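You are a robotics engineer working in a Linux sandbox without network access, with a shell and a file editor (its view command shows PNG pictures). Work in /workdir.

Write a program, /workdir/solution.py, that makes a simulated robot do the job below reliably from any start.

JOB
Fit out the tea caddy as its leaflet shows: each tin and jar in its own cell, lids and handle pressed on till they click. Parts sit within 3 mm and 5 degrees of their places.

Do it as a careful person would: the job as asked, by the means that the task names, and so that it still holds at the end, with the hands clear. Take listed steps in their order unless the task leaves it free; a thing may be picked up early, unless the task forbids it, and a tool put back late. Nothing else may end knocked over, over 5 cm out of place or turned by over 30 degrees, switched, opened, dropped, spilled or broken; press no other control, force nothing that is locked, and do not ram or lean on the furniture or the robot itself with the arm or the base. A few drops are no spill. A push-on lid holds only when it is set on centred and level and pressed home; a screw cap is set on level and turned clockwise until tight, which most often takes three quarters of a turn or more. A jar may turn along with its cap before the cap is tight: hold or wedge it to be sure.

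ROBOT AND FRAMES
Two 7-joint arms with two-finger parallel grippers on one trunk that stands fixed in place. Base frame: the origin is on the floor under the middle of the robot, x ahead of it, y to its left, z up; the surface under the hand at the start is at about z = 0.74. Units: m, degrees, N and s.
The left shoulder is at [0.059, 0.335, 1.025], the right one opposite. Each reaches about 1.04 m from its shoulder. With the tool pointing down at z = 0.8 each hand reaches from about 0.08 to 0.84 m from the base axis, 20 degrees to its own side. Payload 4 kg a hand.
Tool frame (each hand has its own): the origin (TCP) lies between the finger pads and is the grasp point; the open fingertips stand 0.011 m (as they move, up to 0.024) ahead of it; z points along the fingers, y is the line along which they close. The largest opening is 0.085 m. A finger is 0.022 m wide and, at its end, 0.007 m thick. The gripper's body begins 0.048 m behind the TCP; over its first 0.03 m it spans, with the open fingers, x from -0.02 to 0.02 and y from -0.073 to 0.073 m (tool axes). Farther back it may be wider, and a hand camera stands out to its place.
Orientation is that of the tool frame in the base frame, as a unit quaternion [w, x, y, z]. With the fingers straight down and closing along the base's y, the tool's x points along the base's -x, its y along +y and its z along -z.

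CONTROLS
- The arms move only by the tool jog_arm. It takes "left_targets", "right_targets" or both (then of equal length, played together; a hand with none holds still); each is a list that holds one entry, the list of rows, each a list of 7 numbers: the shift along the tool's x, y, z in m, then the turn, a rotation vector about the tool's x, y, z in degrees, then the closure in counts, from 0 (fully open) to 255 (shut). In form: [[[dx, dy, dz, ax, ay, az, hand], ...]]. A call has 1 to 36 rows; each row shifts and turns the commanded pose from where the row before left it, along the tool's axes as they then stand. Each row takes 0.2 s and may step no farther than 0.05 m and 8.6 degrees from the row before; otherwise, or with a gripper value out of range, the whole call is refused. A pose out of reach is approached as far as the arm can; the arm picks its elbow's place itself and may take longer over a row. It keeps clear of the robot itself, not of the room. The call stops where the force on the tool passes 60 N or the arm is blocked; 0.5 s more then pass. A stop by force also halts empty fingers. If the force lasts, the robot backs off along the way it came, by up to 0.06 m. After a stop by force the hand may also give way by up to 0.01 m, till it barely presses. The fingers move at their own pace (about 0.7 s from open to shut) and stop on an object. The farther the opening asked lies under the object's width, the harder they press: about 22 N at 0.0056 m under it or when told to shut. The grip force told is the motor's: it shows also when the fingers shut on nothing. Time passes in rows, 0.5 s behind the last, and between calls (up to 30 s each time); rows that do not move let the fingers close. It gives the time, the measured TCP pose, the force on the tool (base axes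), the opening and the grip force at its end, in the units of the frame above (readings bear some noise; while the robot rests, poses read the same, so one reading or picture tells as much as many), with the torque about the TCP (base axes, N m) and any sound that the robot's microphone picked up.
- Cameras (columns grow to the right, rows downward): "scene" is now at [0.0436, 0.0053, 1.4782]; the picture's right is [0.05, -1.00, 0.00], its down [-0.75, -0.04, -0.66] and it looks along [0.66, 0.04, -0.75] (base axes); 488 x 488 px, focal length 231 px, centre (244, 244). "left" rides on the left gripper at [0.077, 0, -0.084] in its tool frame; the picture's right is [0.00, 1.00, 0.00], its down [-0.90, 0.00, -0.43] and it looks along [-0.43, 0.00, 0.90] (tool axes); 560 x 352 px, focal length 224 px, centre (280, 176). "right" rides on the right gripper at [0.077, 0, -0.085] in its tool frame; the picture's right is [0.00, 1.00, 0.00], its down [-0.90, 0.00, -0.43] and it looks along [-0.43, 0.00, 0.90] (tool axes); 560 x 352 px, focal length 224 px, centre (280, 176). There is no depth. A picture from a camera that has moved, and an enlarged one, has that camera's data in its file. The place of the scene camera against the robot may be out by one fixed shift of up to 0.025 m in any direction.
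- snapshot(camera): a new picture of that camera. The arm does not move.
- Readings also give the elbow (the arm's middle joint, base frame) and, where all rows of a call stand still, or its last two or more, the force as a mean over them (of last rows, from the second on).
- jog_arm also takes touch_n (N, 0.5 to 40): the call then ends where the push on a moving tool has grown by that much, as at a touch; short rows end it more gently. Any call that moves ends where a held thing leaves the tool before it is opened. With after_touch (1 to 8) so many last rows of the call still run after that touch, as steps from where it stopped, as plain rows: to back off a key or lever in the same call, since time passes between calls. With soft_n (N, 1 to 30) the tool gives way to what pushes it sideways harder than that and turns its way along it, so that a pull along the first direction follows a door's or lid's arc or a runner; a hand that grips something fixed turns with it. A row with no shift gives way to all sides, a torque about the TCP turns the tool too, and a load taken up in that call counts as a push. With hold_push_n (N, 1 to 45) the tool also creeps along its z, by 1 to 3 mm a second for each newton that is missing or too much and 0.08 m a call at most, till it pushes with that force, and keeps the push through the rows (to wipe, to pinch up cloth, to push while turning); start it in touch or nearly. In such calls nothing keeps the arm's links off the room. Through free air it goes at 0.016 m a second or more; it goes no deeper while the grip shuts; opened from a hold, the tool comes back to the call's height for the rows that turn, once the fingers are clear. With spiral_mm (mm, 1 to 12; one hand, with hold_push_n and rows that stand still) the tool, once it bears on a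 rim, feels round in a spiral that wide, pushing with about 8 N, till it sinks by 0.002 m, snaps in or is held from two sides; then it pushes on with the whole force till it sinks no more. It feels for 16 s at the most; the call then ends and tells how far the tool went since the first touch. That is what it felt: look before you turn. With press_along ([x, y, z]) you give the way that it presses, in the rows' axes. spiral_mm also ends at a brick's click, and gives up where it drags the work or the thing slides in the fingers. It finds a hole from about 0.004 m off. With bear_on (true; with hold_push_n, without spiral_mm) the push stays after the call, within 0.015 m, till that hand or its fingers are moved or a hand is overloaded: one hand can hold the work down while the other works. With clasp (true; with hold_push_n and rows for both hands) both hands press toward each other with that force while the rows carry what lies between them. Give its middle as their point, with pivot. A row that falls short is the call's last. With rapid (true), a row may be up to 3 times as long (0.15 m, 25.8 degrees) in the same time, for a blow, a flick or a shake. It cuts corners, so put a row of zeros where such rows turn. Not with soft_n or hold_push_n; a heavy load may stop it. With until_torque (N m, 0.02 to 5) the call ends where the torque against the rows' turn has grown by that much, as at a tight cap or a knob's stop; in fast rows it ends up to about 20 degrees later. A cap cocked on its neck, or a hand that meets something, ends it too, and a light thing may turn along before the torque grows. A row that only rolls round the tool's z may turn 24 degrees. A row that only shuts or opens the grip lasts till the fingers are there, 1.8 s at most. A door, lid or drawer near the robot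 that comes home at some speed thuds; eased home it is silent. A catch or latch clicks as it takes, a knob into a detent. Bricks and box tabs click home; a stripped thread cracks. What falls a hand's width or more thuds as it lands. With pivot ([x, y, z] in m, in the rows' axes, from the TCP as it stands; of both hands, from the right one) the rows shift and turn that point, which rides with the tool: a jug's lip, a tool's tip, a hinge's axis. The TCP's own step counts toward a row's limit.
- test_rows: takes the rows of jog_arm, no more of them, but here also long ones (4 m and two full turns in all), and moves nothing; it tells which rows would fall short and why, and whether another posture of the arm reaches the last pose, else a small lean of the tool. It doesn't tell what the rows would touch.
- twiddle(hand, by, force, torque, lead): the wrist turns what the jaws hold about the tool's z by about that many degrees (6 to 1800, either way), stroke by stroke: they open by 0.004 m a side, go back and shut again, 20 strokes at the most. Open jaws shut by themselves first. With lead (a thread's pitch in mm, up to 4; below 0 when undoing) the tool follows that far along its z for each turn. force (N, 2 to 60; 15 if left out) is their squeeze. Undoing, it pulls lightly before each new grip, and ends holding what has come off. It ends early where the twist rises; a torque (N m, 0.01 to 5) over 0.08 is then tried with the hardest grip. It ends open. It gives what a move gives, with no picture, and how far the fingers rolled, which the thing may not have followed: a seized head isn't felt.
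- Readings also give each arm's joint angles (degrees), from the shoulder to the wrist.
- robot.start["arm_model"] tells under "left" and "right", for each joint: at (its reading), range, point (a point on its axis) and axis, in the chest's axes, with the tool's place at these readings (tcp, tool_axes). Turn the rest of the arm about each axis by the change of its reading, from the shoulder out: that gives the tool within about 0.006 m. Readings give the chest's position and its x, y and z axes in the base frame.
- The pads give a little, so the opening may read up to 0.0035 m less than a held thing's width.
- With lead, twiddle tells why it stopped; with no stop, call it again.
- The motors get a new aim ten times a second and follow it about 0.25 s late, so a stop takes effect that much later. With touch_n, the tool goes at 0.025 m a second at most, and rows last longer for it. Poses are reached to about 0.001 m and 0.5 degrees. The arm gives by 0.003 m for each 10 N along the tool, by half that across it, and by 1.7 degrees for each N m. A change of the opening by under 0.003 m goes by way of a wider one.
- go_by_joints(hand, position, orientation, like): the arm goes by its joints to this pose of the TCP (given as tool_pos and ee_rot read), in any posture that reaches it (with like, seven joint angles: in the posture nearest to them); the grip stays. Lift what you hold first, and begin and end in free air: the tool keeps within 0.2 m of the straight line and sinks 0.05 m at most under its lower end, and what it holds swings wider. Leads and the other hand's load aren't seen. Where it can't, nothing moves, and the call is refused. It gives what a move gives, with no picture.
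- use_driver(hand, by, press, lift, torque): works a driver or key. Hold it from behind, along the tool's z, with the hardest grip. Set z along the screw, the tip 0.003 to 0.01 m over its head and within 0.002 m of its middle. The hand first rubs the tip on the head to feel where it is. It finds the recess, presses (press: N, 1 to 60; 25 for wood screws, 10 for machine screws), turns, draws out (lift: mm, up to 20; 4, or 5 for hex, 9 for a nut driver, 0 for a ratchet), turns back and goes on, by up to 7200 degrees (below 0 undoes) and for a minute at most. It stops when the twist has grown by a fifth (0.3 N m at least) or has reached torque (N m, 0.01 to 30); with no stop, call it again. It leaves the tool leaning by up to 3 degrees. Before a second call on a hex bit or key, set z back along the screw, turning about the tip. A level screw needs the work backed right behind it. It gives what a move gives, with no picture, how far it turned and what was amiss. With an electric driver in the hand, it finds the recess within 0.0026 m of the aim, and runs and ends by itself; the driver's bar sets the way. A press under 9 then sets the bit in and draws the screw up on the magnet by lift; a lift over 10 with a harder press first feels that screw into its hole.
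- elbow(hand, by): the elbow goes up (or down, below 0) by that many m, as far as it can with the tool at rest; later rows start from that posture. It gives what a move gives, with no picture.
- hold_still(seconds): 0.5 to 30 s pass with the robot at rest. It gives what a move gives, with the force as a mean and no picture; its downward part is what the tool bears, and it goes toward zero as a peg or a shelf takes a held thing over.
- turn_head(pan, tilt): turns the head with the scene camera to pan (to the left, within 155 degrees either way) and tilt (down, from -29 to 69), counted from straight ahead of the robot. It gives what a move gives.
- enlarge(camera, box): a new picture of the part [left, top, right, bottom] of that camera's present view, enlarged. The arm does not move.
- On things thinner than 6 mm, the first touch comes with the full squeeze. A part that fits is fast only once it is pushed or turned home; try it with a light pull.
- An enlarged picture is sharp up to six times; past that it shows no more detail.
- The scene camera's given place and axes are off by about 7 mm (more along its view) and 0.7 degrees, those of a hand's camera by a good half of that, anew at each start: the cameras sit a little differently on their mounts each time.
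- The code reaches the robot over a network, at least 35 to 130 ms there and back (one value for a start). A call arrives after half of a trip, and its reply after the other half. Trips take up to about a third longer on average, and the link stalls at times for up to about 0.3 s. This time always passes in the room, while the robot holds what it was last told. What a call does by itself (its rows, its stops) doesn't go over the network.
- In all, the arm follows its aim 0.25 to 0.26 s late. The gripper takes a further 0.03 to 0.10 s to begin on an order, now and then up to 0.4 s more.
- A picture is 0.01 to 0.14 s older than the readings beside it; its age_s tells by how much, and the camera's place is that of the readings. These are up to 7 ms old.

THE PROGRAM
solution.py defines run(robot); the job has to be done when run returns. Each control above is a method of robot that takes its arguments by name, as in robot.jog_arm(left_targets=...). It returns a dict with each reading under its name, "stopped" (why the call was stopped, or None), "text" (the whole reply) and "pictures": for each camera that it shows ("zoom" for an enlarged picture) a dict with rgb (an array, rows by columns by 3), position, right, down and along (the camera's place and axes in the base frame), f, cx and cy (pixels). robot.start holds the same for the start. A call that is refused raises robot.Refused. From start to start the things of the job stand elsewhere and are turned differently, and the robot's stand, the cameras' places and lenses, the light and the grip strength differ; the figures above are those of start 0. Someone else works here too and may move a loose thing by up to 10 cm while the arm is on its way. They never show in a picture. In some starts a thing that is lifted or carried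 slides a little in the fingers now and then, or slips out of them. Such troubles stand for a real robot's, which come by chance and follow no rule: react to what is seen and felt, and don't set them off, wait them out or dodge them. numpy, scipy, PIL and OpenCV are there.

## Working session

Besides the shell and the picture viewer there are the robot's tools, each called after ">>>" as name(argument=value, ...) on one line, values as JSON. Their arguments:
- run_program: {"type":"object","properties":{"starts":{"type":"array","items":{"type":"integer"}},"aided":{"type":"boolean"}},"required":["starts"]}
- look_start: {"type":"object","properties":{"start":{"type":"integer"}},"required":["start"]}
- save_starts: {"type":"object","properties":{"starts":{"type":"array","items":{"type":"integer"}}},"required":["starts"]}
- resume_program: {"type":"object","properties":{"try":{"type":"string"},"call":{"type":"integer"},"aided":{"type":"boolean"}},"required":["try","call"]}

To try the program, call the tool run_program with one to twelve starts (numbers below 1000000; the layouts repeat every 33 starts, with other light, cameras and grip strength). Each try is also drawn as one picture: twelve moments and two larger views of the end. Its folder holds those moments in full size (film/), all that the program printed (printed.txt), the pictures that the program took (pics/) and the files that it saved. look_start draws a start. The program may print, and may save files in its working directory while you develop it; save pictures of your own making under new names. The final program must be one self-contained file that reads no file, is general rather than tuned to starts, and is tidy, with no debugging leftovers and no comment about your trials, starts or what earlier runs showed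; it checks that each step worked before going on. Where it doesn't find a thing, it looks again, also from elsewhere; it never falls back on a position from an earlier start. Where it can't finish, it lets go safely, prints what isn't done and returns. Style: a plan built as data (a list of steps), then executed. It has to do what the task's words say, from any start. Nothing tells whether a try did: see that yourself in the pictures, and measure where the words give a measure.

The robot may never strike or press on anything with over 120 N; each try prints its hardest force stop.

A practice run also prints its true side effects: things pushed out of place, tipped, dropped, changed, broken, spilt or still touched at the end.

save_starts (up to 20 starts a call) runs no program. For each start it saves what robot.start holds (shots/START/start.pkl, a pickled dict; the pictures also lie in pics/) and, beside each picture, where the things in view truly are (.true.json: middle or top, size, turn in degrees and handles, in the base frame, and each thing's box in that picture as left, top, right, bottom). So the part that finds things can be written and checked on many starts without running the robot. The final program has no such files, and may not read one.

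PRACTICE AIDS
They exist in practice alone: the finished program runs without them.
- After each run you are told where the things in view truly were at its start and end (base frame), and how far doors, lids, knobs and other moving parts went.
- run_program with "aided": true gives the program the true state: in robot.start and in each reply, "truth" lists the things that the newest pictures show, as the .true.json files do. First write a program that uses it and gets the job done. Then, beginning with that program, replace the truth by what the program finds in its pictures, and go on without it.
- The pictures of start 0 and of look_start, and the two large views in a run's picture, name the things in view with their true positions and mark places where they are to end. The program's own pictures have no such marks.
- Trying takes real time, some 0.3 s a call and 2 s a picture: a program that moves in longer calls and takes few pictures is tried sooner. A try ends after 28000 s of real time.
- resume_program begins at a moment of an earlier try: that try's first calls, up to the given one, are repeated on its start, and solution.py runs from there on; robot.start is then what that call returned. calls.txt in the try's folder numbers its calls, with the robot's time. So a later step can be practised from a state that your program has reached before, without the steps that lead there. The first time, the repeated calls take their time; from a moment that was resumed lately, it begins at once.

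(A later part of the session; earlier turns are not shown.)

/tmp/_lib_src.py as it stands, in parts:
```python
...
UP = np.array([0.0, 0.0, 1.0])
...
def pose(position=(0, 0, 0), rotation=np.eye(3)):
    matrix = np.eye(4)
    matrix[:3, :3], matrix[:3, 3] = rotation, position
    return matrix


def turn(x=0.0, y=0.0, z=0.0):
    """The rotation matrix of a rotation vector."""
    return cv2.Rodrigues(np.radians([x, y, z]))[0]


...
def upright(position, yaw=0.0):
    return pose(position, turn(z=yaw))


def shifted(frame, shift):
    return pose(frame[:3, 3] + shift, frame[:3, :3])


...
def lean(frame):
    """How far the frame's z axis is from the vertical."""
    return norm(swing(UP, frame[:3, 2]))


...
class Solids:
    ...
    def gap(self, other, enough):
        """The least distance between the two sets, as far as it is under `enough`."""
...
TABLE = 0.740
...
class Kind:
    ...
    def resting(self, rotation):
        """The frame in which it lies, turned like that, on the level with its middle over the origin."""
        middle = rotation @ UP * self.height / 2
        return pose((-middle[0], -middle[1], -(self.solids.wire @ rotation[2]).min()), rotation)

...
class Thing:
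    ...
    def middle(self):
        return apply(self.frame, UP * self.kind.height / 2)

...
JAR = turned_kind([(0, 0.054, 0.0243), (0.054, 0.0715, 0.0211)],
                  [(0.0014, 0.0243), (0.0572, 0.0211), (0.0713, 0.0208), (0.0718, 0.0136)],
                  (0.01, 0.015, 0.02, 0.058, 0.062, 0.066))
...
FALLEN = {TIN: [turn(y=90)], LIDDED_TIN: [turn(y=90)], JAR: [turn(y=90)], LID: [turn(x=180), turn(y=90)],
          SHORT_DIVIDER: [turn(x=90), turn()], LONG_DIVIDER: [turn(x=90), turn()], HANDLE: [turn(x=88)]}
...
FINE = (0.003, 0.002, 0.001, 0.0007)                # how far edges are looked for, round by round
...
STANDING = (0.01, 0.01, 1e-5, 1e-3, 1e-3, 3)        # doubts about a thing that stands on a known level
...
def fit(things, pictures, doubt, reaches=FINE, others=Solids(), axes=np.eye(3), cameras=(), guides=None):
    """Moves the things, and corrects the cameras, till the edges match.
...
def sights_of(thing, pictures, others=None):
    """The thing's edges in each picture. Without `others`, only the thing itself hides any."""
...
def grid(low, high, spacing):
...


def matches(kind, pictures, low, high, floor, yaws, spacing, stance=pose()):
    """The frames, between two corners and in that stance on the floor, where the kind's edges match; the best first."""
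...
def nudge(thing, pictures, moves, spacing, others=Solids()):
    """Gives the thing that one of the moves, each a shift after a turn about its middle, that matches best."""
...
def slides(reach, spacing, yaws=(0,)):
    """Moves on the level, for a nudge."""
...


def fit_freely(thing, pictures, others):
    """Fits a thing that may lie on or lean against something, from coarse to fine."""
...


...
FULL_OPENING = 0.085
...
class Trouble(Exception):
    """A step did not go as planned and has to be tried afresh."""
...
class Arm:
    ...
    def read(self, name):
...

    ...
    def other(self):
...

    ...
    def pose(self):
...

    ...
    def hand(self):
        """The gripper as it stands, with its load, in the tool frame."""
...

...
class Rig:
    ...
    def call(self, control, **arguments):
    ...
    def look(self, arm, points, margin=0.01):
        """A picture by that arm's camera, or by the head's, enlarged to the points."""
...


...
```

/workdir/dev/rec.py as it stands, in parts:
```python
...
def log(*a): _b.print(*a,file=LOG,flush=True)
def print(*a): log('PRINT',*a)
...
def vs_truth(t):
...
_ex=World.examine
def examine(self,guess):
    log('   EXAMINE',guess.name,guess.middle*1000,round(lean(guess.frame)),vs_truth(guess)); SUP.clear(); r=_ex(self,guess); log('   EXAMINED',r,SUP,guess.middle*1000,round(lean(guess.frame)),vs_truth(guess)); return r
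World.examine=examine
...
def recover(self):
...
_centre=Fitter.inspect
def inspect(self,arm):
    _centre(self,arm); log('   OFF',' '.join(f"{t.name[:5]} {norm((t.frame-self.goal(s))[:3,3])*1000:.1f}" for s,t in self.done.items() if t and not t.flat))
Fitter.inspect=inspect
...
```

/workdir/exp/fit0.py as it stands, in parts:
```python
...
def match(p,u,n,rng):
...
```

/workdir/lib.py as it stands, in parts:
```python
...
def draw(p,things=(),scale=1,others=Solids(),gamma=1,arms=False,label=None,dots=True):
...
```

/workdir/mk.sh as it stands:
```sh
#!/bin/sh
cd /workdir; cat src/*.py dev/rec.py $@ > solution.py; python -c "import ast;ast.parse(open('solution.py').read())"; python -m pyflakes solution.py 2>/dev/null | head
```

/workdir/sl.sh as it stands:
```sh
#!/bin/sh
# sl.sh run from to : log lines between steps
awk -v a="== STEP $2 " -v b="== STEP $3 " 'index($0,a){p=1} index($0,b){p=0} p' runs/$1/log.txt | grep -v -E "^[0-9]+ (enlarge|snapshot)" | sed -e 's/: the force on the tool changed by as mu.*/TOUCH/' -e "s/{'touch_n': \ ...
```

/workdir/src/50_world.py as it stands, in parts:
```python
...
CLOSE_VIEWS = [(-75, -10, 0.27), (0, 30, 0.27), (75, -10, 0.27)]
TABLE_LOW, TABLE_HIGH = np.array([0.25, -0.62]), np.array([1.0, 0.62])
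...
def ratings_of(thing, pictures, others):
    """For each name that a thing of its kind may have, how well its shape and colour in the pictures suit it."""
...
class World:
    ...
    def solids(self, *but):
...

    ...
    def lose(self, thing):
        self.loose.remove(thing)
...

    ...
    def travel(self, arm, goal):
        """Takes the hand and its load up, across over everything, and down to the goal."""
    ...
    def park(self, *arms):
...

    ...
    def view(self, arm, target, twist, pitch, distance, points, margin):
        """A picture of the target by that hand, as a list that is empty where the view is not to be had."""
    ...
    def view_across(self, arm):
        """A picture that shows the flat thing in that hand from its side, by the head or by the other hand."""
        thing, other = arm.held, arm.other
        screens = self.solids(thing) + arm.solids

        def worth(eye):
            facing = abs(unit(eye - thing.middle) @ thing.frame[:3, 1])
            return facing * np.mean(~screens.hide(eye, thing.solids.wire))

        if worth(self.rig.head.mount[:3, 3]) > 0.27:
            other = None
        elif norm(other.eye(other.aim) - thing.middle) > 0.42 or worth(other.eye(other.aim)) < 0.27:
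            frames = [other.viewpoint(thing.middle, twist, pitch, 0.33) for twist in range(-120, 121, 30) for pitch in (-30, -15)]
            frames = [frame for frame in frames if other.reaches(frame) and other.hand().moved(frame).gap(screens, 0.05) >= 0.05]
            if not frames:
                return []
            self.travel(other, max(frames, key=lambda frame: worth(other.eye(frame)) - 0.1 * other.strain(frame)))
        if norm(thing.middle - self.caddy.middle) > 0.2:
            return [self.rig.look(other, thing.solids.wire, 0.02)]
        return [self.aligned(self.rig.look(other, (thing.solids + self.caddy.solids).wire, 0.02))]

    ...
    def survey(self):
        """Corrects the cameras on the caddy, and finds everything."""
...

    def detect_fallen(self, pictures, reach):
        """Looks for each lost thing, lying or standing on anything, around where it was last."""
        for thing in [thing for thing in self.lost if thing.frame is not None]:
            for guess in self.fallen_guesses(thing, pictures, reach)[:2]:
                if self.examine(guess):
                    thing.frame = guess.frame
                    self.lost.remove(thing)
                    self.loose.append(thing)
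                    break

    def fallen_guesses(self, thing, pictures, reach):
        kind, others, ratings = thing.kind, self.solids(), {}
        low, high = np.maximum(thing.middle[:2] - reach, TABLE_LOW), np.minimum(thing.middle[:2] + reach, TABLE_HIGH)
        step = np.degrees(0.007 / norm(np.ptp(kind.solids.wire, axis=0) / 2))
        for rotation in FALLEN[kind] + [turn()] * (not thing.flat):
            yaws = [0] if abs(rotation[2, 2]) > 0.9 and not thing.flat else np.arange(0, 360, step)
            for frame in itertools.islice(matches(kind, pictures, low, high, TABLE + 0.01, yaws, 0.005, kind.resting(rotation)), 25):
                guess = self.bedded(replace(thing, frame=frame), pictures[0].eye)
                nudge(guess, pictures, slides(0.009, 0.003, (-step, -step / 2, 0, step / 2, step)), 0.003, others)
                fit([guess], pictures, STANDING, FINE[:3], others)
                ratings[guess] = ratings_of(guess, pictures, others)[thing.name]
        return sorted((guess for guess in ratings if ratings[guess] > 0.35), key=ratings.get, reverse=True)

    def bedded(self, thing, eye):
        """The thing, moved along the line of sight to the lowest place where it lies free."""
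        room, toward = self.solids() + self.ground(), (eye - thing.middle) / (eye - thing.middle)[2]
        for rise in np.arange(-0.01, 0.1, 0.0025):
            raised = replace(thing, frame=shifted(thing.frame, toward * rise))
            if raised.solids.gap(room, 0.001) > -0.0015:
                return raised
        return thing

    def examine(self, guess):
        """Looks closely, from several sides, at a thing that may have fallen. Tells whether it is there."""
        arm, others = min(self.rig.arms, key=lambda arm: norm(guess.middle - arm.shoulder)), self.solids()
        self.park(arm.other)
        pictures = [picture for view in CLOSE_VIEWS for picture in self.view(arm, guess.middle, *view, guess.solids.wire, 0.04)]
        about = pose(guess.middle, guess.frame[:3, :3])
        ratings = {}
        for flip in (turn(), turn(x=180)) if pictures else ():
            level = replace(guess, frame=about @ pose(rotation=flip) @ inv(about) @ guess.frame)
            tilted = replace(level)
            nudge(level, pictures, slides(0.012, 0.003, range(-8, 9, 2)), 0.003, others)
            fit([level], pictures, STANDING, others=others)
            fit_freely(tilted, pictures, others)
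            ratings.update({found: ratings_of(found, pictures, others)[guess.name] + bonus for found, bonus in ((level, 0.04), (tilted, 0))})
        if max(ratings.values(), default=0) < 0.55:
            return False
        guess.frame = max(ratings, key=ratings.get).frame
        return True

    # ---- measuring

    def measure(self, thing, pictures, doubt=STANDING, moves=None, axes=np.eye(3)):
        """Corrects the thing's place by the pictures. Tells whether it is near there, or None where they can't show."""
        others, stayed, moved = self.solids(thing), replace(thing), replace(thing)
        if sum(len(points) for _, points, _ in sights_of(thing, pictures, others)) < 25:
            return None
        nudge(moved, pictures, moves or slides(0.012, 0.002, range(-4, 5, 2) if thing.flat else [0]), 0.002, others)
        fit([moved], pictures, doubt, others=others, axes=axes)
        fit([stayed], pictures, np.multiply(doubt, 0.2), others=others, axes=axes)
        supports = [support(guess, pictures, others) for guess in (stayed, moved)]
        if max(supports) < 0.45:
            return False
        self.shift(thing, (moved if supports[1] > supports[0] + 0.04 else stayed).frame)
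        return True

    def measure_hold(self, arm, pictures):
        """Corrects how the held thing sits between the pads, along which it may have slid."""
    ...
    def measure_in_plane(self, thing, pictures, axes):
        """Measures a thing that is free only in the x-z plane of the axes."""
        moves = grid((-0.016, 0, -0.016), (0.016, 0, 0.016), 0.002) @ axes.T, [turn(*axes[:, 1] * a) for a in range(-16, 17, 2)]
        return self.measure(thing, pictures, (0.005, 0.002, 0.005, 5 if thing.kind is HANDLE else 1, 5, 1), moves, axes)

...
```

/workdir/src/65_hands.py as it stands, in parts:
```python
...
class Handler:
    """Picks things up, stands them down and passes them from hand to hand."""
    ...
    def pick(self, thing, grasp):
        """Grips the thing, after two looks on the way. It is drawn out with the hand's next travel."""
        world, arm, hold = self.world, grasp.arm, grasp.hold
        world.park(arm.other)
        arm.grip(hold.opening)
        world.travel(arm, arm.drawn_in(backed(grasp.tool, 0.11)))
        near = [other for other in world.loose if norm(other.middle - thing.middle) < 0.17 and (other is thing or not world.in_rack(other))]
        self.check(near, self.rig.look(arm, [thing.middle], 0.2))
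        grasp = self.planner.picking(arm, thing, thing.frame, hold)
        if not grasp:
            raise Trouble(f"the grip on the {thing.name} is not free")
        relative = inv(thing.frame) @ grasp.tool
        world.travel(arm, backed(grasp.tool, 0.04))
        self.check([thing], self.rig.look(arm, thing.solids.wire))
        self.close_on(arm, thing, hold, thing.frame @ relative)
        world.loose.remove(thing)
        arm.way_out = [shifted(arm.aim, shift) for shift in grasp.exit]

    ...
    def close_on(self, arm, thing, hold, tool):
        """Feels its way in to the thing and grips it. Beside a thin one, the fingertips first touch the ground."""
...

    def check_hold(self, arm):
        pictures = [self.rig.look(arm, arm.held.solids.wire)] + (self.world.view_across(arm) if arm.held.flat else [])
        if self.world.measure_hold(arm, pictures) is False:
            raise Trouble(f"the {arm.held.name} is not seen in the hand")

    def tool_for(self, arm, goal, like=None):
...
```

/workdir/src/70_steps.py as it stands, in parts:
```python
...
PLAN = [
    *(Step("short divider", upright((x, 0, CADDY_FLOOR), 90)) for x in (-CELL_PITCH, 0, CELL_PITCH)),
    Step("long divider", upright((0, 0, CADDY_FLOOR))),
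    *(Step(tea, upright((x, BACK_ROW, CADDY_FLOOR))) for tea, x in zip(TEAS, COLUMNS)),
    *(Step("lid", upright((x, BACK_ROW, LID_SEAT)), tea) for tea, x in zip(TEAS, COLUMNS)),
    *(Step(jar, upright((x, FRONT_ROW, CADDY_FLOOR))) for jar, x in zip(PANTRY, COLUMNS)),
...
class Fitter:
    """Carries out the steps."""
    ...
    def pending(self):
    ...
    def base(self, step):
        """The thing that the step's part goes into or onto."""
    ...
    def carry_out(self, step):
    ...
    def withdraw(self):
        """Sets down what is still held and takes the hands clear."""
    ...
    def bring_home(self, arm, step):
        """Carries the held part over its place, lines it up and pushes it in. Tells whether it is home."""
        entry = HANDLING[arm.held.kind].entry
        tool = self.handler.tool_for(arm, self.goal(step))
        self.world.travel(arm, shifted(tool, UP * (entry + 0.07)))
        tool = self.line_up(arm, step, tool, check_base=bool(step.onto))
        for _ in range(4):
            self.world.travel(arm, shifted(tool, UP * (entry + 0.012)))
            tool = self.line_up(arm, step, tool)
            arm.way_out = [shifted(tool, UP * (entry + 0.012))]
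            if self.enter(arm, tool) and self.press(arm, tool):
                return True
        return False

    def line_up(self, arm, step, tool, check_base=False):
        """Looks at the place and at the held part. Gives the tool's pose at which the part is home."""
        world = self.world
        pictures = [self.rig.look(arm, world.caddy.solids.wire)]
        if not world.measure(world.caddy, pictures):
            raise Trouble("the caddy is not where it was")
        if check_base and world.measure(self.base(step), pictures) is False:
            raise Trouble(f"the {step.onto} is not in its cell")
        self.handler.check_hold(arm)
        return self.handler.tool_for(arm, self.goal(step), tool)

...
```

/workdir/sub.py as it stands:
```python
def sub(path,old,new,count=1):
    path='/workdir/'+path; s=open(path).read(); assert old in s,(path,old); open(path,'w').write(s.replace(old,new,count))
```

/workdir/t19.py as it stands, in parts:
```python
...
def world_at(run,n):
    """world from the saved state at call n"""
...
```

View /workdir/v/a.png

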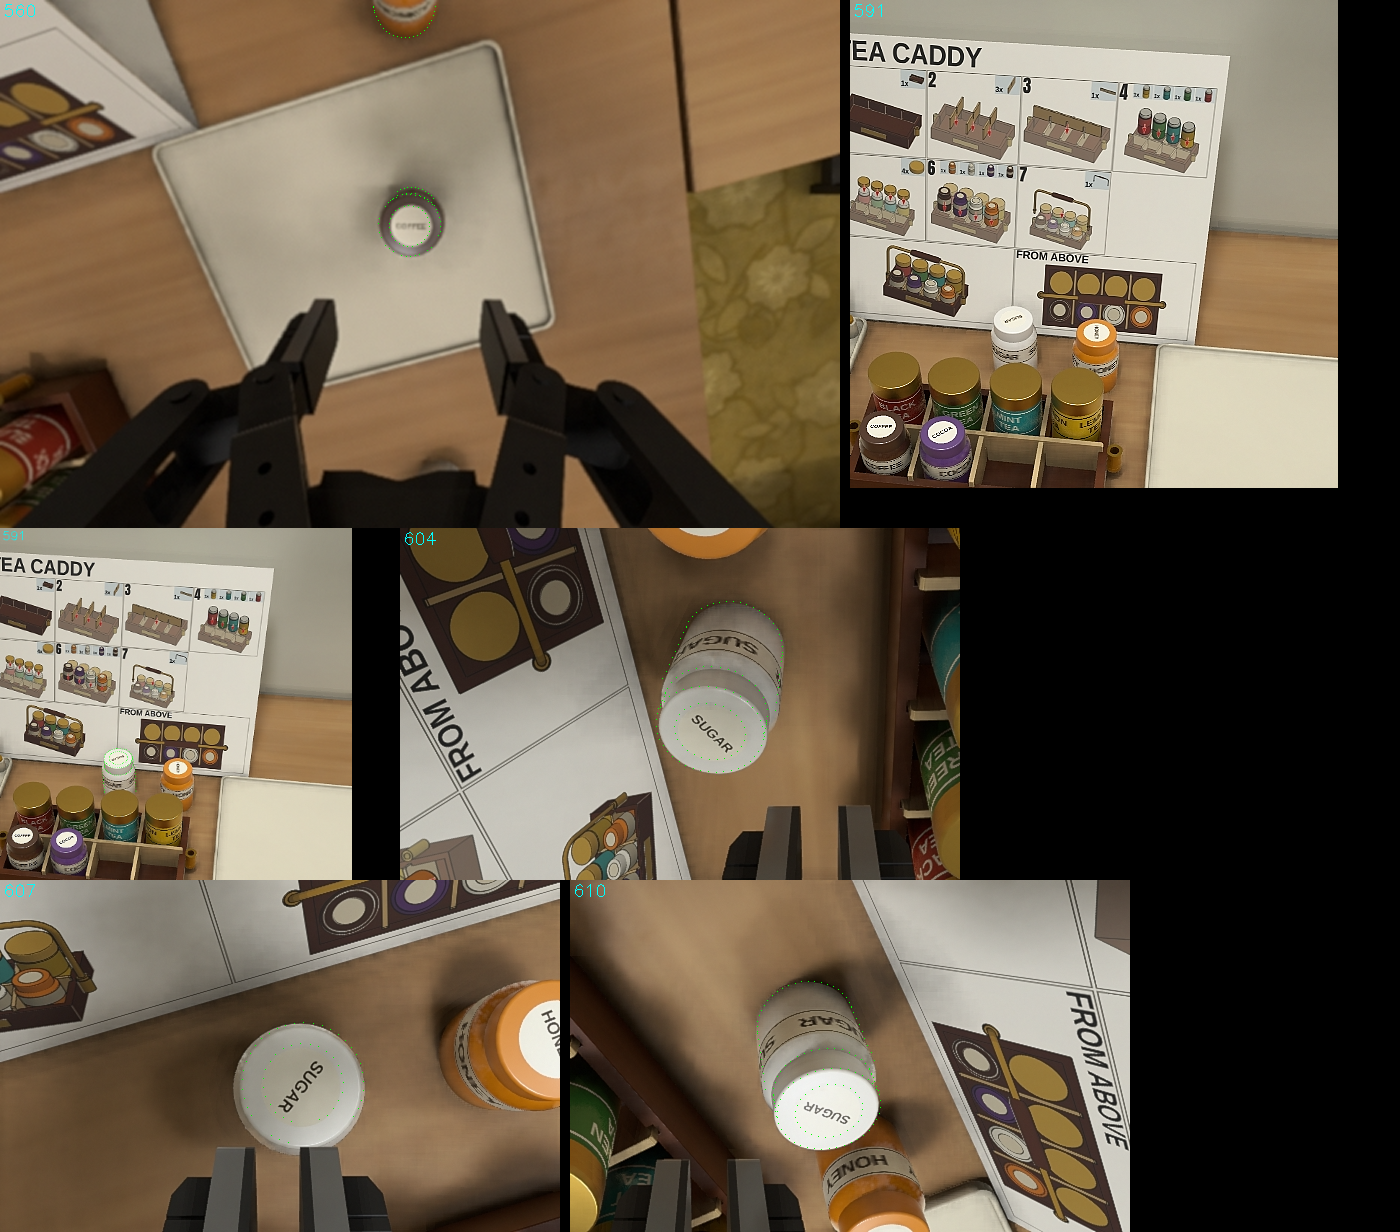

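```bash
cd /workdir && ./sl.sh 017_start3 7 8 150 | sed -n 14,52p; python - <<'E'
import re,glob,numpy as np,collections
S=collections.defaultdict(list)
for f in glob.glob('runs/017*/log.txt'):
    for l in open(f):
        m=re.match(r'\s+M (held)? ?(.*?) (True|False) \[(.*?)\]',l)
        if m: S[(m[1] or '',m[2].strip(),m[3])].append(max(eval(m[4])))
for k in sorted(S): print(k,len(S[k]),np.sort(S[k])[:5],np.median(S[k]))
E
```

```text
316 430.1 jog r 1 [0.7189 -0.1844 0.8185] F [0.0 0.2 -0.1] w 0.0482 
317 432.1 jog r 4 [0.7192 -0.1851 0.847] F [0.6 -1.1 -1.0] w 0.0435 
318 433.5 jog r 4 [0.7188 -0.1842 0.8779] F [-0.3 0.2 -1.1] w 0.0435 
319 434.3 jog r 1 [0.7178 -0.1843 0.9144] F [-0.5 1.0 -2.1] w 0.0435 
321 437.1 jog r 11 [0.3792 0.1203 0.9345] F [-0.1 -0.2 -1.5] w 0.0435 
322 437.9 jog r 1 [0.3785 0.1195 0.9333] F [0.1 -0.5 -0.5] w 0.0435 
 M caddy True [0.99 0.99] d [-0.2 0. 0. ] [ 0. 0. -0.] err [-1.6 -1. -0.1] yaw -0.4 lean 0.0/0
 M held lemon tea True [0.27 0.75] d [ -0. 0.1 -12.4] [-2.6 13.7 0. ] err [-0.6 -1.4 7.9] yaw 0.0 lean 14.1/1
325 439.4 jog r 2 [0.3683 0.1183 0.8873] F [0.7 -0.1 0.0] w 0.0435 
326 440.2 jog r 1 [0.3685 0.1173 0.8859] F [-0.7 -1.0 -1.3] w 0.0435 
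 M caddy True [0.99 0.99] d [0.2 0. 0. ] [0. 0. 0.] err [-1.4 -1. -0.1] yaw -0.3 lean 0.0/0
 M held lemon tea True [0.71 0.68] d [-0.3 -0.1 -0.3] [-0. 0.5 0. ] err [-3.1 -1.4 7.5] yaw 0.0 lean 0.5/14
329 441.7 jog r 1 [0.3683 0.1176 0.8785] F [-0.3 -0.4 -1.2] w 0.0435 
330 442.5 jog r 1 [0.3684 0.1176 0.8789] F [0.1 -0.4 -1.2] w 0.0435 
331 443.7 jog r 10 t2 [0.3688 0.1178 0.8784] F [0.0 0.0 0.4] w 0.0435 )TOUCH
332 449.3 jog r 25 push2 [0.3685 0.1177 0.8785] F [-0.5 0.1 1.4] w 0.0435 
333 450.3 jog r 2 [0.3681 0.1176 0.886] F [0.1 0.4 -1.5] w 0.0435 
334 451.1 jog r 1 [0.3678 0.1178 0.8867] F [-0.8 -0.3 -0.9] w 0.0435 
 M caddy True [0.99 0.99] d [-0.1 -0. 0. ] [0. 0. 0.] err [-1.5 -1.1 -0.1] yaw -0.3 lean 0.0/0
 M held lemon tea True [0.72 0.87] d [-0.1 -0.7 -1.6] [ 0.7 -1.3 0. ] err [-3.5 -2. 5.8] yaw 0.0 lean 1.5/14
337 452.6 jog r 1 [0.3692 0.1194 0.8807] F [0.4 -0.2 -1.0] w 0.0435 
338 453.4 jog r 1 [0.3691 0.1192 0.8802] F [-0.5 0.5 -1.0] w 0.0435 
339 454.5 jog r 10 t2 [0.3693 0.1192 0.8786] F [0.7 -0.3 -0.6] w 0.0435 )TOUCH
340 460.1 jog r 25 push2 [0.3694 0.1193 0.8787] F [-0.5 0.0 1.0] w 0.0435 
341 461.1 jog r 2 [0.369 0.1181 0.8875] F [-0.1 0.4 -1.0] w 0.0435 
342 462.1 jog r 1 [0.369 0.1191 0.8883] F [0.2 -0.4 -0.6] w 0.0435 
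 M caddy True [1.0 1.0] d [-0. -0.1 0. ] [0. 0. 0.] err [-1.6 -1.2 -0.1] yaw -0.3 lean 0.0/0
 M held lemon tea True [0.89 0.86] d [-0.5 -0.5 -0.3] [ 0.1 -0.1 0. ] err [-3.9 -1.7 5.9] yaw 0.0 lean 0.0/13
345 463.6 jog r 1 [0.3691 0.1193 0.8807] F [0.2 0.3 -1.1] w 0.0435 
346 464.4 jog r 1 [0.3691 0.1192 0.8807] F [0.6 0.1 -0.4] w 0.0435 
347 465.6 jog r 10 t2 [0.3692 0.1192 0.8788] F [1.0 0.4 0.5] w 0.0435 )TOUCH
348 471.2 jog r 25 push2 [0.3695 0.1197 0.879] F [-1.3 1.0 1.4] w 0.0435 
349 472.4 jog r 2 [0.3691 0.1185 0.8878] F [-0.6 0.0 -0.5] w 0.0435 
350 473.2 jog r 1 [0.3694 0.12 0.8883] F [0.1 -0.8 -0.8] w 0.0435 
351 474.0 jog r 1 [0.3693 0.1196 0.8886] F [-0.5 -0.9 0.4] w 0.0435 
 M caddy True [0.99 0.99] d [0. 0.1 0. ] [0. 0. 0.] err [-1.6 -1.1 -0.1] yaw -0.3 lean 0.0/0
 M held lemon tea True [0.87 0.88] d [-0.3 0.3 -0.2] [-0. 0.1 -0. ] err [-3.8 -2. 4.9] yaw 0.0 lean 0.2/13
354 475.3 jog r 1 [0.3702 0.1185 0.881] F [0.5 0.6 -1.1] w 0.0435 
355 476.2 jog r 1 [0.3699 0.1196 0.8805] F [0.3 0.3 -1.0] w 0.0435 
('', 'black tea', 'False') 1 [0.05] 0.05
('', 'black tea', 'True') 90 [0.63 0.64 0.64 0.66 0.67] 0.87
('', 'caddy', 'True') 382 [0.74 0.75 0.76 0.78 0.79] 0.95
('', 'cocoa', 'True') 43 [0.64 0.65 0.68 0.72 0.74] 0.9
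('', 'coffee', 'True') 60 [0.55 0.58 0.72 0.72 0.72] 0.865
('', 'green tea', 'True') 86 [0.73 0.74 0.74 0.75 0.75] 0.87
('', 'handle', 'True') 30 [0.64 0.64 0.67 0.71 0.73] 0.88
('', 'honey', 'False') 8 [0.38 0.38 0.38 0.4  0.4 ] 0.4
('', 'honey', 'True') 38 [0.74 0.76 0.78 0.79 0.8 ] 0.885
('', 'lemon tea', 'True') 87 [0.6  0.63 0.68 0.69 0.7 ] 0.84
('', 'lid', 'True') 80 [0.59 0.67 0.69 0.7  0.7 ] 0.86
('', 'long divider', 'True') 32 [0.85 0.86 0.87 0.88 0.88] 0.95
('', 'mint tea', 'True') 89 [0.73 0.74 0.74 0.76 0.76] 0.85
('', 'short divider', 'True') 89 [0.76 0.8  0.81 0.82 0.82] 0.92
('', 'sugar', 'False') 1 [0.42] 0.42
('', 'sugar', 'True') 49 [0.48 0.53 0.57 0.57 0.58] 0.67
('held', 'black tea', 'True') 13 [0.79 0.89 0.89 0.89 0.9 ] 0.92
('held', 'cocoa', 'True') 10 [0.86 0.88 0.89 0.9  0.91] 0.915
('held', 'coffee', 'True') 10 [0.86 0.88 0.89 0.9  0.9 ] 0.91
('held', 'green tea', 'True') 12 [0.81 0.82 0.82 0.85 0.86] 0.875
('held', 'handle', 'True') 8 [0.82 0.85 0.85 0.86 0.87] 0.865
('held', 'honey', 'True') 8 [0.89 0.94 0.94 0.94 0.95] 0.945
('held', 'lemon tea', 'True') 20 [0.71 0.75 0.85 0.86 0.87] 0.9
('held', 'lid', 'True') 48 [0.77 0.79 0.83 0.83 0.84] 0.91
('held', 'long divider', 'True') 18 [0.83 0.83 0.85 0.88 0.89] 0.935
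('held', 'mint tea', 'True') 12 [0.8  0.83 0.84 0.85 0.87] 0.875
('held', 'short divider', 'True') 37 [0.86 0.86 0.87 0.89 0.89] 0.92
('held', 'sugar', 'True') 8 [0.67 0.67 0.7  0.71 0.71] 0.71
```

```bash
cd /workdir && for r in 017_start5 017_start6; do grep -B14 "does not sit well" runs/$r/log.txt | grep -E "  M |PRINT" | cut -c1-140; done; grep -h "OFF" runs/017*/log.txt | awk 'NF>15' | cut -c1-120; grep -h "PRESS" runs/017*/log.txt | awk '{print $2,$3,$4}' | sort | uniq -c | sort -rn | grep False; grep -c hold_push runs/017*/log.txt
```

```text
   M  caddy True [0.86, 0.85] d [-0.9  0.   0. ] [ 0.   0.  -0.2] err [-1.9  0.2 -0.1] yaw -0.3 lean 0.0/0
   M  lemon tea True [0.89, 0.89] d [ 0.4  0.8 -0. ] [-0. -0.  0.] err [-1.9 -0.6 -0.5] yaw 0.0 lean 0.0/0
   M  mint tea True [0.82, 0.82] d [-0.1  2.1  0. ] [-0. -0. -0.] err [-1.5  0.1  1.6] yaw 0.0 lean 0.0/0
   M  green tea True [0.8, 0.8] d [-0.2  0.4  0. ] [ 0. -0.  0.] err [-1.3  1.   1.6] yaw 0.0 lean 0.0/0
   M  black tea True [0.88, 0.85] d [ 0.6 -0.3  0. ] [ 0. -0. -0.] err [-0.5  0.1  1.6] yaw 0.0 lean 0.0/0
   M  caddy True [0.87, 0.87] d [ 1.4 -0.1  0. ] [-0.   0.   0.1] err [-0.4  0.1 -0.1] yaw -0.2 lean 0.0/0
   M  lemon tea True [0.77, 0.77] d [ 0.6 -0.   0. ] [-0. -0.  0.] err [ 0.3 -0.6 -0.5] yaw 0.0 lean 0.0/0
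PRINT the lemon tea does not sit well and is set in again
   M  caddy True [0.84, 0.84] d [ 0.2  0.2 -0. ] [ 0.   0.  -0.1] err [ 1.8  1.4 -0.1] yaw -0.0 lean 0.0/0
   M  lemon tea True [0.9, 0.9] d [ 0.2 -0.4 -0. ] [-0.  0. -0.] err [1.3 1.5 1.6] yaw 0.0 lean 0.0/0
   M  mint tea True [0.94, 0.92] d [-0.6 -1.   0. ] [-0. -0. -0.] err [1.8 1.1 1.6] yaw 0.0 lean 0.0/0
   M  green tea True [0.79, 0.79] d [-0.4 -1.2  0. ] [ 0. -0. -0.] err [2.  1.5 1.6] yaw 0.0 lean 0.0/0
   M  black tea True [0.77, 0.76] d [-0.6 -0.4  0. ] [0. 0. 0.] err [1.  1.6 1.6] yaw 0.0 lean 0.0/0
   M  caddy True [0.99, 0.98] d [-0.1 -0.5  0. ] [-0.  0.  0.] err [ 1.8  0.9 -0.1] yaw 0.0 lean 0.0/0
   M  black tea True [0.93, 0.91] d [0.1 0.2 0. ] [-0.  0.  0.] err [1.  1.3 1.6] yaw 0.0 lean 0.0/0
PRINT the black tea does not sit well and is set in again
   OFF black 0.8 green 1.1 mint  1.3 lemon 1.0 coffe 0.6 cocoa 0.5 sugar 0.7 honey 1.5
   OFF black 0.9 green 1.8 mint  1.2 lemon 1.0 coffe 1.3 cocoa 0.8 sugar 1.2 honey 1.8
   OFF black 0.5 green 0.5 mint  1.0 lemon 1.2 coffe 0.4 cocoa 1.2 sugar 1.2 honey 1.2
   OFF black 1.3 green 0.7 mint  1.1 lemon 0.6 coffe 0.4 cocoa 0.7 sugar 0.4 honey 0.5
   OFF black 1.4 green 1.9 mint  1.9 lemon 0.8 coffe 0.8 cocoa 0.3 sugar 1.0 honey 0.6
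   OFF black 1.3 green 1.8 mint  2.0 lemon 0.9 coffe 0.8 cocoa 0.4 sugar 1.1 honey 0.5
   OFF green 1.1 mint  1.2 lemon 0.5 black 1.3 coffe 1.6 cocoa 1.2 sugar 0.6 honey 0.7
   OFF green 1.4 mint  1.4 lemon 0.5 black 1.4 coffe 1.6 cocoa 1.2 sugar 0.7 honey 1.0
runs/017_start0/log.txt:3
runs/017_start10/log.txt:3
runs/017_start3/log.txt:7
runs/017_start5/log.txt:3
runs/017_start6/log.txt:0
runs/017_start8/log.txt:1
```

```bash
cd /workdir && ./sl.sh 017_start3 7 8 150 | sed -n 53,110p | grep -v -E "jog . [12] \[" ; python - <<'E'
from t19 import *
w,P=world_at('017_start3',305)
ims=[draw(P[n],[],1) for n in sorted(P) if 322<n<329 or 366<n<372][:4]
out=np.vstack([np.hstack(ims[:2]),np.hstack(ims[2:4])]); cv2.imwrite('v/a.png',out)
E
```

```text
356 477.4 jog r 10 t2 [0.3699 0.1189 0.879] F [0.3 -0.3 0.0] w 0.0435 )TOUCH
357 483.0 jog r 25 push2 [0.3697 0.1196 0.8788] F [-0.9 0.5 2.0] w 0.0435 
!! TROUBLE the lemon tea does not go home
PRINT lemon tea: the lemon tea does not go home
== RECOVER call 357
361 489.3 jog r 14 [0.3606 -0.4791 1.0717] F [0.7 0.8 -0.4] w 0.0435 
 M caddy True [0.99 0.99] d [1.4 0.7 0. ] [-0. -0. -0.1] err [-0.1 -0.4 -0.1] yaw -0.4 lean 0.0/0
 M sugar True [0.71 0.71] d [-0. 0.1 -0. ] [ 0. -0. 0.] err [-0.4 1.5 -0.3] yaw 0.0 lean 0.0/0
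 M lid True [0.98 0.98] d [-0. 0.2 0. ] [ 0. -0. 0.] err [-0. 0.9 -0.4] yaw 0.0 lean 0.0/0
 M lid True [0.99 0.99] d [0.1 0.5 0. ] [-0. -0. 0.] err [-0.5 0.5 -0.4] yaw 0.0 lean 0.0/0
 M lid True [0.95 0.95] d [0.1 0.1 0. ] [-0. -0. 0.] err [-205.2 9.3 -0.4] yaw 0.0 lean 0.0/0
 M coffee True [0.89 0.88] d [ 0.8 1.7 -0. ] [-0. -0. 0.] err [-0.8 0.7 -0.3] yaw 0.0 lean 0.0/0
 M handle True [0.86 0.87] d [ 1.9 -1.7 -0. ] [-0. 0. -0.7] 
 M lid True [0.95 0.95] d [-0.7 2.1 -0. ] [-0. -0. -0.] err [-1.9 1. -0.4] yaw 0.0 lean 0.0/0
 M honey True [0.96 0.97] d [ 0.1 1.1 -0. ] [ 0. 0. -0.] err [-1.3 0.5 -0.3] yaw 0.0 lean 0.0/0
 M cocoa True [0.92 0.92] d [ 0.6 0.6 -0. ] [-0. 0. -0.] err [-1.1 -0.1 -0.3] yaw 0.0 lean 0.0/0
== STEP 7 lemon tea call 367 t 489.3 cpu 68
369 495.9 jog r 14 [0.3717 0.1192 0.9467] F [0.3 0.3 -1.0] w 0.0435 
 M caddy True [0.93 0.93] d [-1.3 -0.7 0. ] [0. 0. 0.1] err [-1.4 -1.1 -0.1] yaw -0.3 lean 0.0/0
 M held lemon tea True [0.86 0.65] d [ 0.3 0.4 -0.1] [ 0. -0. -0.] err [-3.7 -2.6 5. ] yaw 0.0 lean 0.2/13
 M caddy True [0.99 0.99] d [-0.1 0. -0. ] [0. 0. 0.] err [-1.6 -1.1 -0.1] yaw -0.3 lean 0.0/0
 M held lemon tea True [0.89 0.84] d [-0.9 -0.6 -0.1] [ 0.1 -0.1 0. ] err [-3.6 -2.4 5. ] yaw 0.0 lean 0.0/13
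378 502.6 jog r 10 t2 [0.3708 0.1166 0.8801] F [-0.5 0.9 0.2] w 0.0435 )TOUCH
379 508.2 jog r 25 push2 [0.371 0.1165 0.8796] F [0.5 -1.7 2.1] w 0.0435 
 M caddy True [0.99 0.99] d [ 0.2 -0. 0. ] [0. 0. 0.] err [-1.3 -1.1 -0.1] yaw -0.3 lean 0.0/0
 M held lemon tea True [0.82 0.91] d [ 4.1 2.8 -3.1] [ 6.4 -12. 0.1] err [ 0.4 -1. 1.8] yaw 0.0 lean 13.7/13
386 515.1 jog r 10 t2 [0.3775 0.1194 0.8667] F [-0.3 0.0 -0.8] w 0.0435 
387 518.5 jog r 20 t5 [0.3772 0.1192 0.8447] F [0.6 0.0 -0.2] w 0.0435 TOUCH
 PRESS lemon tea True [-0.2 -0.7 2.6] []
389 521.3 jog r 6 [0.3773 0.1185 0.8849] F [-0.4 0.2 0.4] w 0.0548 
390 523.0 jog r 4 [0.4817 0.1374 0.9997] F [0.5 -0.1 -0.5] w 0.0548 
 M caddy True [0.89 0.89] d [-0.3 -0.2 0. ] [0. 0. 0.] err [-1.6 -1.2 -0.1] yaw -0.3 lean 0.0/0
 M lemon tea True [0.47 0.82] d [-2.8 -1.4 0. ] [-0. 0. 0.] err [-1.2 -0.8 -0.5] yaw 0.0 lean 0.0/0
 M mint tea True [0.53 0.81] d [ 2.8 -0.3 0. ] [-0. 0. 0.] err [-1.7 -1.7 -0.5] yaw 0.0 lean 0.0/0
 M green tea True [0.8 0.8] d [-0.1 0.1 0. ] [-0. 0. 0.] err [-1.8 -1. -0.5] yaw 0.0 lean 0.0/0
 M black tea True [0.95 0.95] d [-0.1 0.1 0. ] [0. 0. 0.] err [-2. -1. -0.5] yaw 0.0 lean 0.0/0
393 526.8 jog r 13 [0.5182 0.0807 0.9999] F [0.3 -0.3 -0.4] w 0.0548 
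 M caddy True [0.97 0.97] d [0.4 0.3 0. ] [-0. 0. -0.1] err [-1.2 -0.9 -0.1] yaw -0.4 lean 0.0/0
 M lemon tea True [0.72 0.72] d [ 0.8 0.4 -0. ] [ 0. 0. -0.] err [-0.1 -0. -0.5] yaw 0.0 lean 0.0/0
 M mint tea True [0.92 0.92] d [-0.3 0.3 0. ] [-0. 0. 0.] err [-1.7 -1. -0.5] yaw 0.0 lean 0.0/0
PRINT the lemon tea does not sit well and is set in again
 OFF black 1.1 green 0.9 mint 1.7
== STEP 7 lemon tea call 394 t 526.8 cpu 70
 >> pick right cost 1.0 pinch [ 0. 0. 57.] tool z in part [0.0 -0.0 -1.0] at [376.9 119. 822.5] cpu 70
397 531.3 jog r 11 [0.3768 0.119 0.9326] F [-0.3 -0.5 0.4] w 0.0628 
 M lemon tea True [0.87 0.87] d [-0.4 -0.8 0. ] [ 0. -0. 0.] err [-0.5 -0.8 -0.5] yaw 0.0 lean 0.0/0
```

View /workdir/v/a.png

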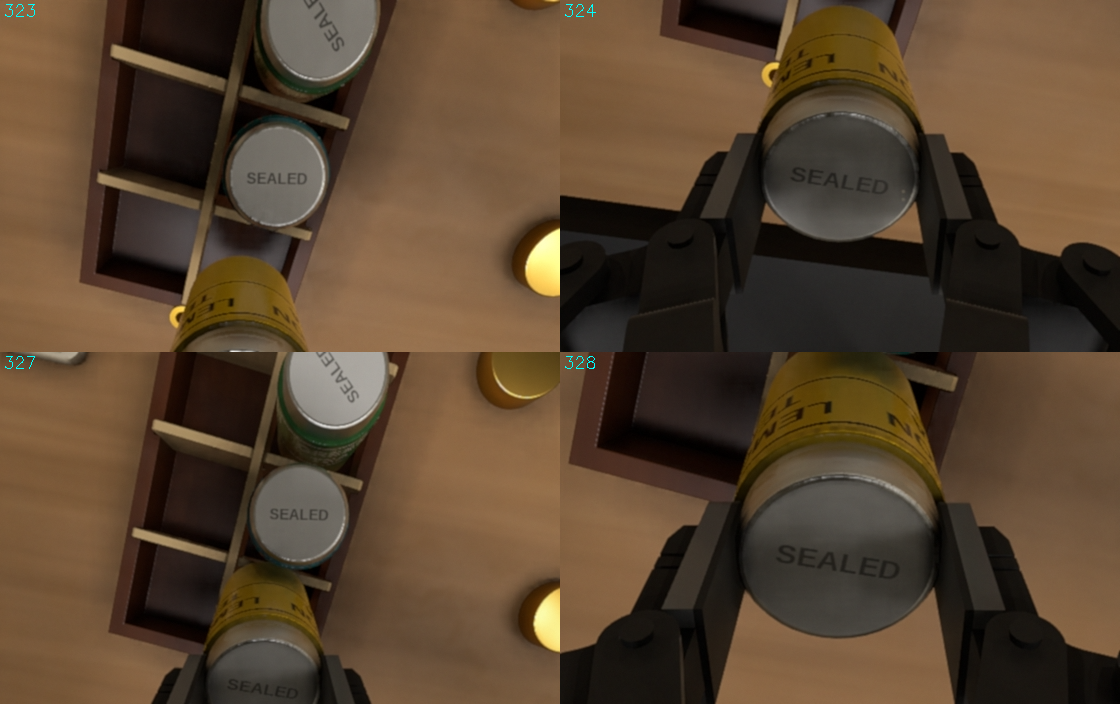

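```bash
cd /workdir && python - <<'E'
from sub import sub
sub('src/50_world.py','''        """Corrects the thing's place by the pictures. Tells whether it is near there, or None where they can't show."""''','''        """Corrects the thing's place by the pictures. Tells whether it is near there, or None where they leave that open."""''')
sub('src/50_world.py','''sights_of(thing, pictures, others)) < 25:''','''sights_of(thing, pictures, others)) < 40:''')
sub('src/50_world.py','''        if max(supports) < 0.45:
            return False
''','''        if max(supports) < 0.45:
            return False if max(supports) < 0.33 else None
''')
sub('src/50_world.py','''        moves = grid((-0.016, 0, -0.016), (0.016, 0, 0.016), 0.002) @ axes.T, [turn(*axes[:, 1] * a) for a in range(-16, 17, 2)]''',
'''        moves = grid((-0.024, 0, -0.028), (0.024, 0, 0.028), 0.002) @ axes.T, [turn(*axes[:, 1] * a) for a in range(-24, 25, 2)]''')
sub('src/50_world.py','''        """A picture that shows the flat thing in that hand from its side, by the head or by the other hand."""''','''        """A picture that shows the thing in that hand from its side, by the head or by the other hand."""''')
sub('src/50_world.py','''@ thing.frame[:3, 1])
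            return facing''','''@ arm.pose[:3, 1])
            return facing''')
sub('src/65_hands.py','''    def check_hold(self, arm):
        pictures = [self.rig.look(arm, arm.held.solids.wire)] + (self.world.view_across(arm) if arm.held.flat else [])
        if self.world.measure_hold(arm, pictures) is False:
            raise Trouble(f"the {arm.held.name} is not seen in the hand")
''','''    def check_hold(self, arm, closely=False):
        """Sees how the held thing sits. One that is flat or has slid is also looked at from the side."""
        thing, before, closely = arm.held, arm.held.solids.wire, closely or arm.held.flat
        pictures = [self.rig.look(arm, before, 0.025)] + (self.world.view_across(arm) if closely else [])
        found = self.world.measure_hold(arm, pictures)
        if not closely and (not found or norm(thing.solids.wire - before, axis=1).max() > 0.005):
            self.check_hold(arm, True)
        elif found is False:
            raise Trouble(f"the {thing.name} is not seen in the hand")
''')
sub('src/65_hands.py','''        self.close_on(arm, thing, hold, thing.frame @ relative)
        world.loose.remove(thing)
''','''        world.lose(thing)
        self.close_on(arm, thing, hold, thing.frame @ relative)
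        world.lost.remove(thing)
''')
sub('src/70_steps.py','''        tool = self.line_up(arm, step, tool, check_base=bool(step.onto))
        for _ in range(4):
            self.world.travel(arm, shifted(tool, UP * (entry + 0.012)))
            tool = self.line_up(arm, step, tool)
''','''        tool = self.line_up(arm, step, tool, check_base=bool(step.onto))
        for failures in range(4):
            self.world.travel(arm, shifted(tool, UP * (entry + 0.012)))
            tool = self.line_up(arm, step, tool, closely=failures > 1)
''')
sub('src/70_steps.py','''tool, check_base=False):''','''tool, check_base=False, closely=False):''')
sub('src/70_steps.py','''self.handler.check_hold(arm)''','''self.handler.check_hold(arm, closely)''')

s=open('src/50_world.py').read()
a=s.index('    def detect_fallen('); b=s.index('    def bedded(')
s=s[:a]+'''    def detect_fallen(self, pictures, reach):
        """Looks for each lost thing, lying or standing on anything, around where it was last."""
        for thing in [thing for thing in self.lost if thing.frame is not None]:
            guesses = self.fallen_guesses(thing, pictures, reach)
            apart = [guess for k, guess in enumerate(guesses) if all(norm(guess.middle - other.middle) > 0.05 for other in guesses[:k])]
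            if found := next(filter(None, map(self.examine, apart[:3])), None):
                thing.frame = found.frame
                self.lost.remove(thing)
                self.loose.append(thing)

    def fallen_guesses(self, thing, pictures, reach):
        """Where and how the thing may lie, within reach of where it was; the likeliest first."""
        kind, others, ratings = thing.kind, self.solids(), {}
        low, high = np.maximum(thing.middle[:2] - reach, TABLE_LOW), np.minimum(thing.middle[:2] + reach, TABLE_HIGH)
        step = np.degrees(0.007 / norm(np.ptp(kind.solids.wire, axis=0) / 2))
        for rotation in FALLEN[kind] + [turn()] * (not thing.flat):
            yaws = [0] if abs(rotation[2, 2]) > 0.9 and not thing.flat else np.arange(0, 360, step)
            frames = matches(kind, pictures, low, high, TABLE + 0.01, yaws, 0.005, kind.resting(rotation))
            for frame in itertools.islice(frames, int(100 * reach) + 3):
                guess = self.bedded(replace(thing, frame=frame), pictures[0].eye)
                nudge(guess, pictures, slides(0.012, 0.003, (-step, -step / 2, 0, step / 2, step)), 0.003, others)
                fit([guess], pictures, STANDING, FINE[:3], others)
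                ratings[guess] = ratings_of(guess, pictures, others)[thing.name]
        return sorted((guess for guess in ratings if ratings[guess] > 0.35), key=ratings.get, reverse=True)

'''+s[b:]
a=s.index('    def examine('); b=s.index('    # ---- measuring')
s=s[:a]+'''    def examine(self, guess):
        """Looks closely, from several sides, where a thing may have fallen. Gives it as it lies there, or None."""
        arm = min(self.rig.arms, key=lambda arm: norm(guess.middle - arm.shoulder))
        self.park(arm.other)
        pictures = [picture for view in CLOSE_VIEWS for picture in self.view(arm, guess.middle, *view, guess.solids.wire, 0.05)]
        return self.lying(guess, pictures) if pictures else None

    def lying(self, guess, pictures):
        """The thing as it best fits the pictures near the guess, at rest on something, or None."""
        others, ground, ratings = self.solids(), self.ground(), {}
        starts = [guess] + [start for picture in pictures for start in self.fallen_guesses(guess, [picture], 0.05)[:2]]
        for start, yaw in itertools.product(starts, (0, 180)):
            if yaw and lean(start.frame) % 170 < 10:
                continue
            level = replace(start, frame=upright(start.middle, yaw) @ pose(-start.middle) @ start.frame)
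            tilted = replace(level)
            nudge(level, pictures, slides(0.012, 0.003, range(-8, 9, 2)), 0.003, others)
            fit([level], pictures, STANDING, others=others)
            fit_freely(tilted, pictures, others)
            for found, bonus in ((level, 0.04), (tilted, 0)):
                if abs(found.solids.gap(others + ground, 0.005)) < 0.004:
                    ratings[found] = ratings_of(found, pictures, others)[guess.name] + bonus
        return max(ratings, key=ratings.get) if max(ratings.values(), default=0) > 0.55 else None

'''+s[b:]
open('src/50_world.py','w').write(s)
sub('dev/rec.py',"log('   EXAMINED',r,SUP,guess.middle*1000,round(lean(guess.frame)),vs_truth(guess)); return r","log('   EXAMINED',*((r.middle*1000,round(lean(r.frame)),vs_truth(r)) if r else ('None',)),'cpu',round(_time.process_time())); return r")
sub('dev/rec.py',"    _centre(self,arm); log('   OFF'","    _centre(self,arm); log('   OFF'")
E
cat > dev/drop.py <<'E'

# ---- development: let parts fall on purpose
DROP_PARTS=None; DROP_ROWS=(5,24); DROP_SHARE=1.0; SKIP=()
_rng=None; _due={}; _dropped=set(); _cur=[None]
_targets=Arm.targets; _follow=Arm.follow; _pick=Handler.pick
def pick(self,thing,grasp):
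    global _rng
    if _rng is None: _rng=np.random.default_rng(int(abs(self.rig.robot.start['right_tool_pos'][0])*1e4)+int(self.world.caddy.frame[0,3]*1e6))
    _pick(self,thing,grasp); _due.clear()
    if _cur[0] not in _dropped and (DROP_PARTS is None or _cur[0] in DROP_PARTS) and _rng.random()<DROP_SHARE:
        _due[grasp.arm]=int(_rng.integers(*DROP_ROWS))
Handler.pick=pick
def follow(self,way,**o):
    self._inject=None
    if self in _due and self.held and not o and len(way)<=37:
        n=len(way)-1
        if _due[self]<n:
            k=_due.pop(self); _dropped.add(_cur[0]); log('   DROP',self.held.name,'foot',(way[k]@self.hold.frame)[:3,3]*1000)
            cut=way[:k+4]; cut=cut+[cut[-1]]*(k+4-len(cut)); self._inject=k
            self.rig.call('jog_arm',**self.targets(cut)); self._inject=None; self.aim=self.pose
            return _follow(self,[self.aim]*2)
        _due[self]-=n
    elif o: _due.pop(self,None)
    return _follow(self,way,**o)
def targets(self,way):
    t=_targets(self,way); k=getattr(self,'_inject',None)
    if k is not None:
        for row in t[self.side+'_targets'][0][k:]: row[6]=int(np.interp(self.hold.width+.012,[0,0.0185,0.049,0.0686,FULL_OPENING],[255,200,110,50,0]))
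    return t
Arm.follow=follow; Arm.targets=targets
def _run(robot):
    f=Fitter(robot); attempts=Counter(); troubled=False; failed=[]
    for k in SKIP: f.done[PLAN[k]]=None
    while f.pending():
        step=f.pending()[0]; k=_cur[0]=PLAN.index(step); attempts[step]+=1
        if attempts[step]>5 or (step.onto and f.base(step) is f.world.caddy):
            log('!! GIVE UP',k,step); failed.append(k); f.done[step]=None
            if not f.world.surveyed: break
            try:
                f.withdraw()
                if any(a.held for a in f.rig.arms): break
            except Exception: log(_tb.format_exc())
            f.world.lost.clear(); continue
        try:
            if not f.world.surveyed: f.world.survey()
            elif troubled: f.recover()
            troubled=False; f.carry_out(step)
        except Trouble as t: print(f'{step}: {t}'); troubled=True
    f.withdraw(); print('FAILED',failed)
E
./mk.sh dev/drop.py; python - <<'E'
from t19 import *
import time
w,P=world_at('017_start8',579); t=replace(w.was_held[0],frame=upright((.7342,.1385,.74))); t0=time.time()
r=w.lying(t,[P[n] for n in (604,607,610)]); print(r.middle,lean(r.frame),time.time()-t0)
r=w.lying(replace(t,frame=upright((.754,.0926,.74))@JAR.resting(turn(y=90))),[P[n] for n in (595,598,601)]); print(r and (r.middle,lean(r.frame)))
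E
```

```text
[0.72   0.1358 0.7758] 4.645205891505913e-06 7.944314479827881
(array([0.7201, 0.1358, 0.7758]), np.float64(9.209432617182445e-07))
```

```bash
cd /workdir && echo "DROP_SHARE=0.6; DROP_ROWS=(5,18)" > dev/_cfg.py && ./mk.sh dev/drop.py dev/_cfg.py
```

```text
(no output)
```

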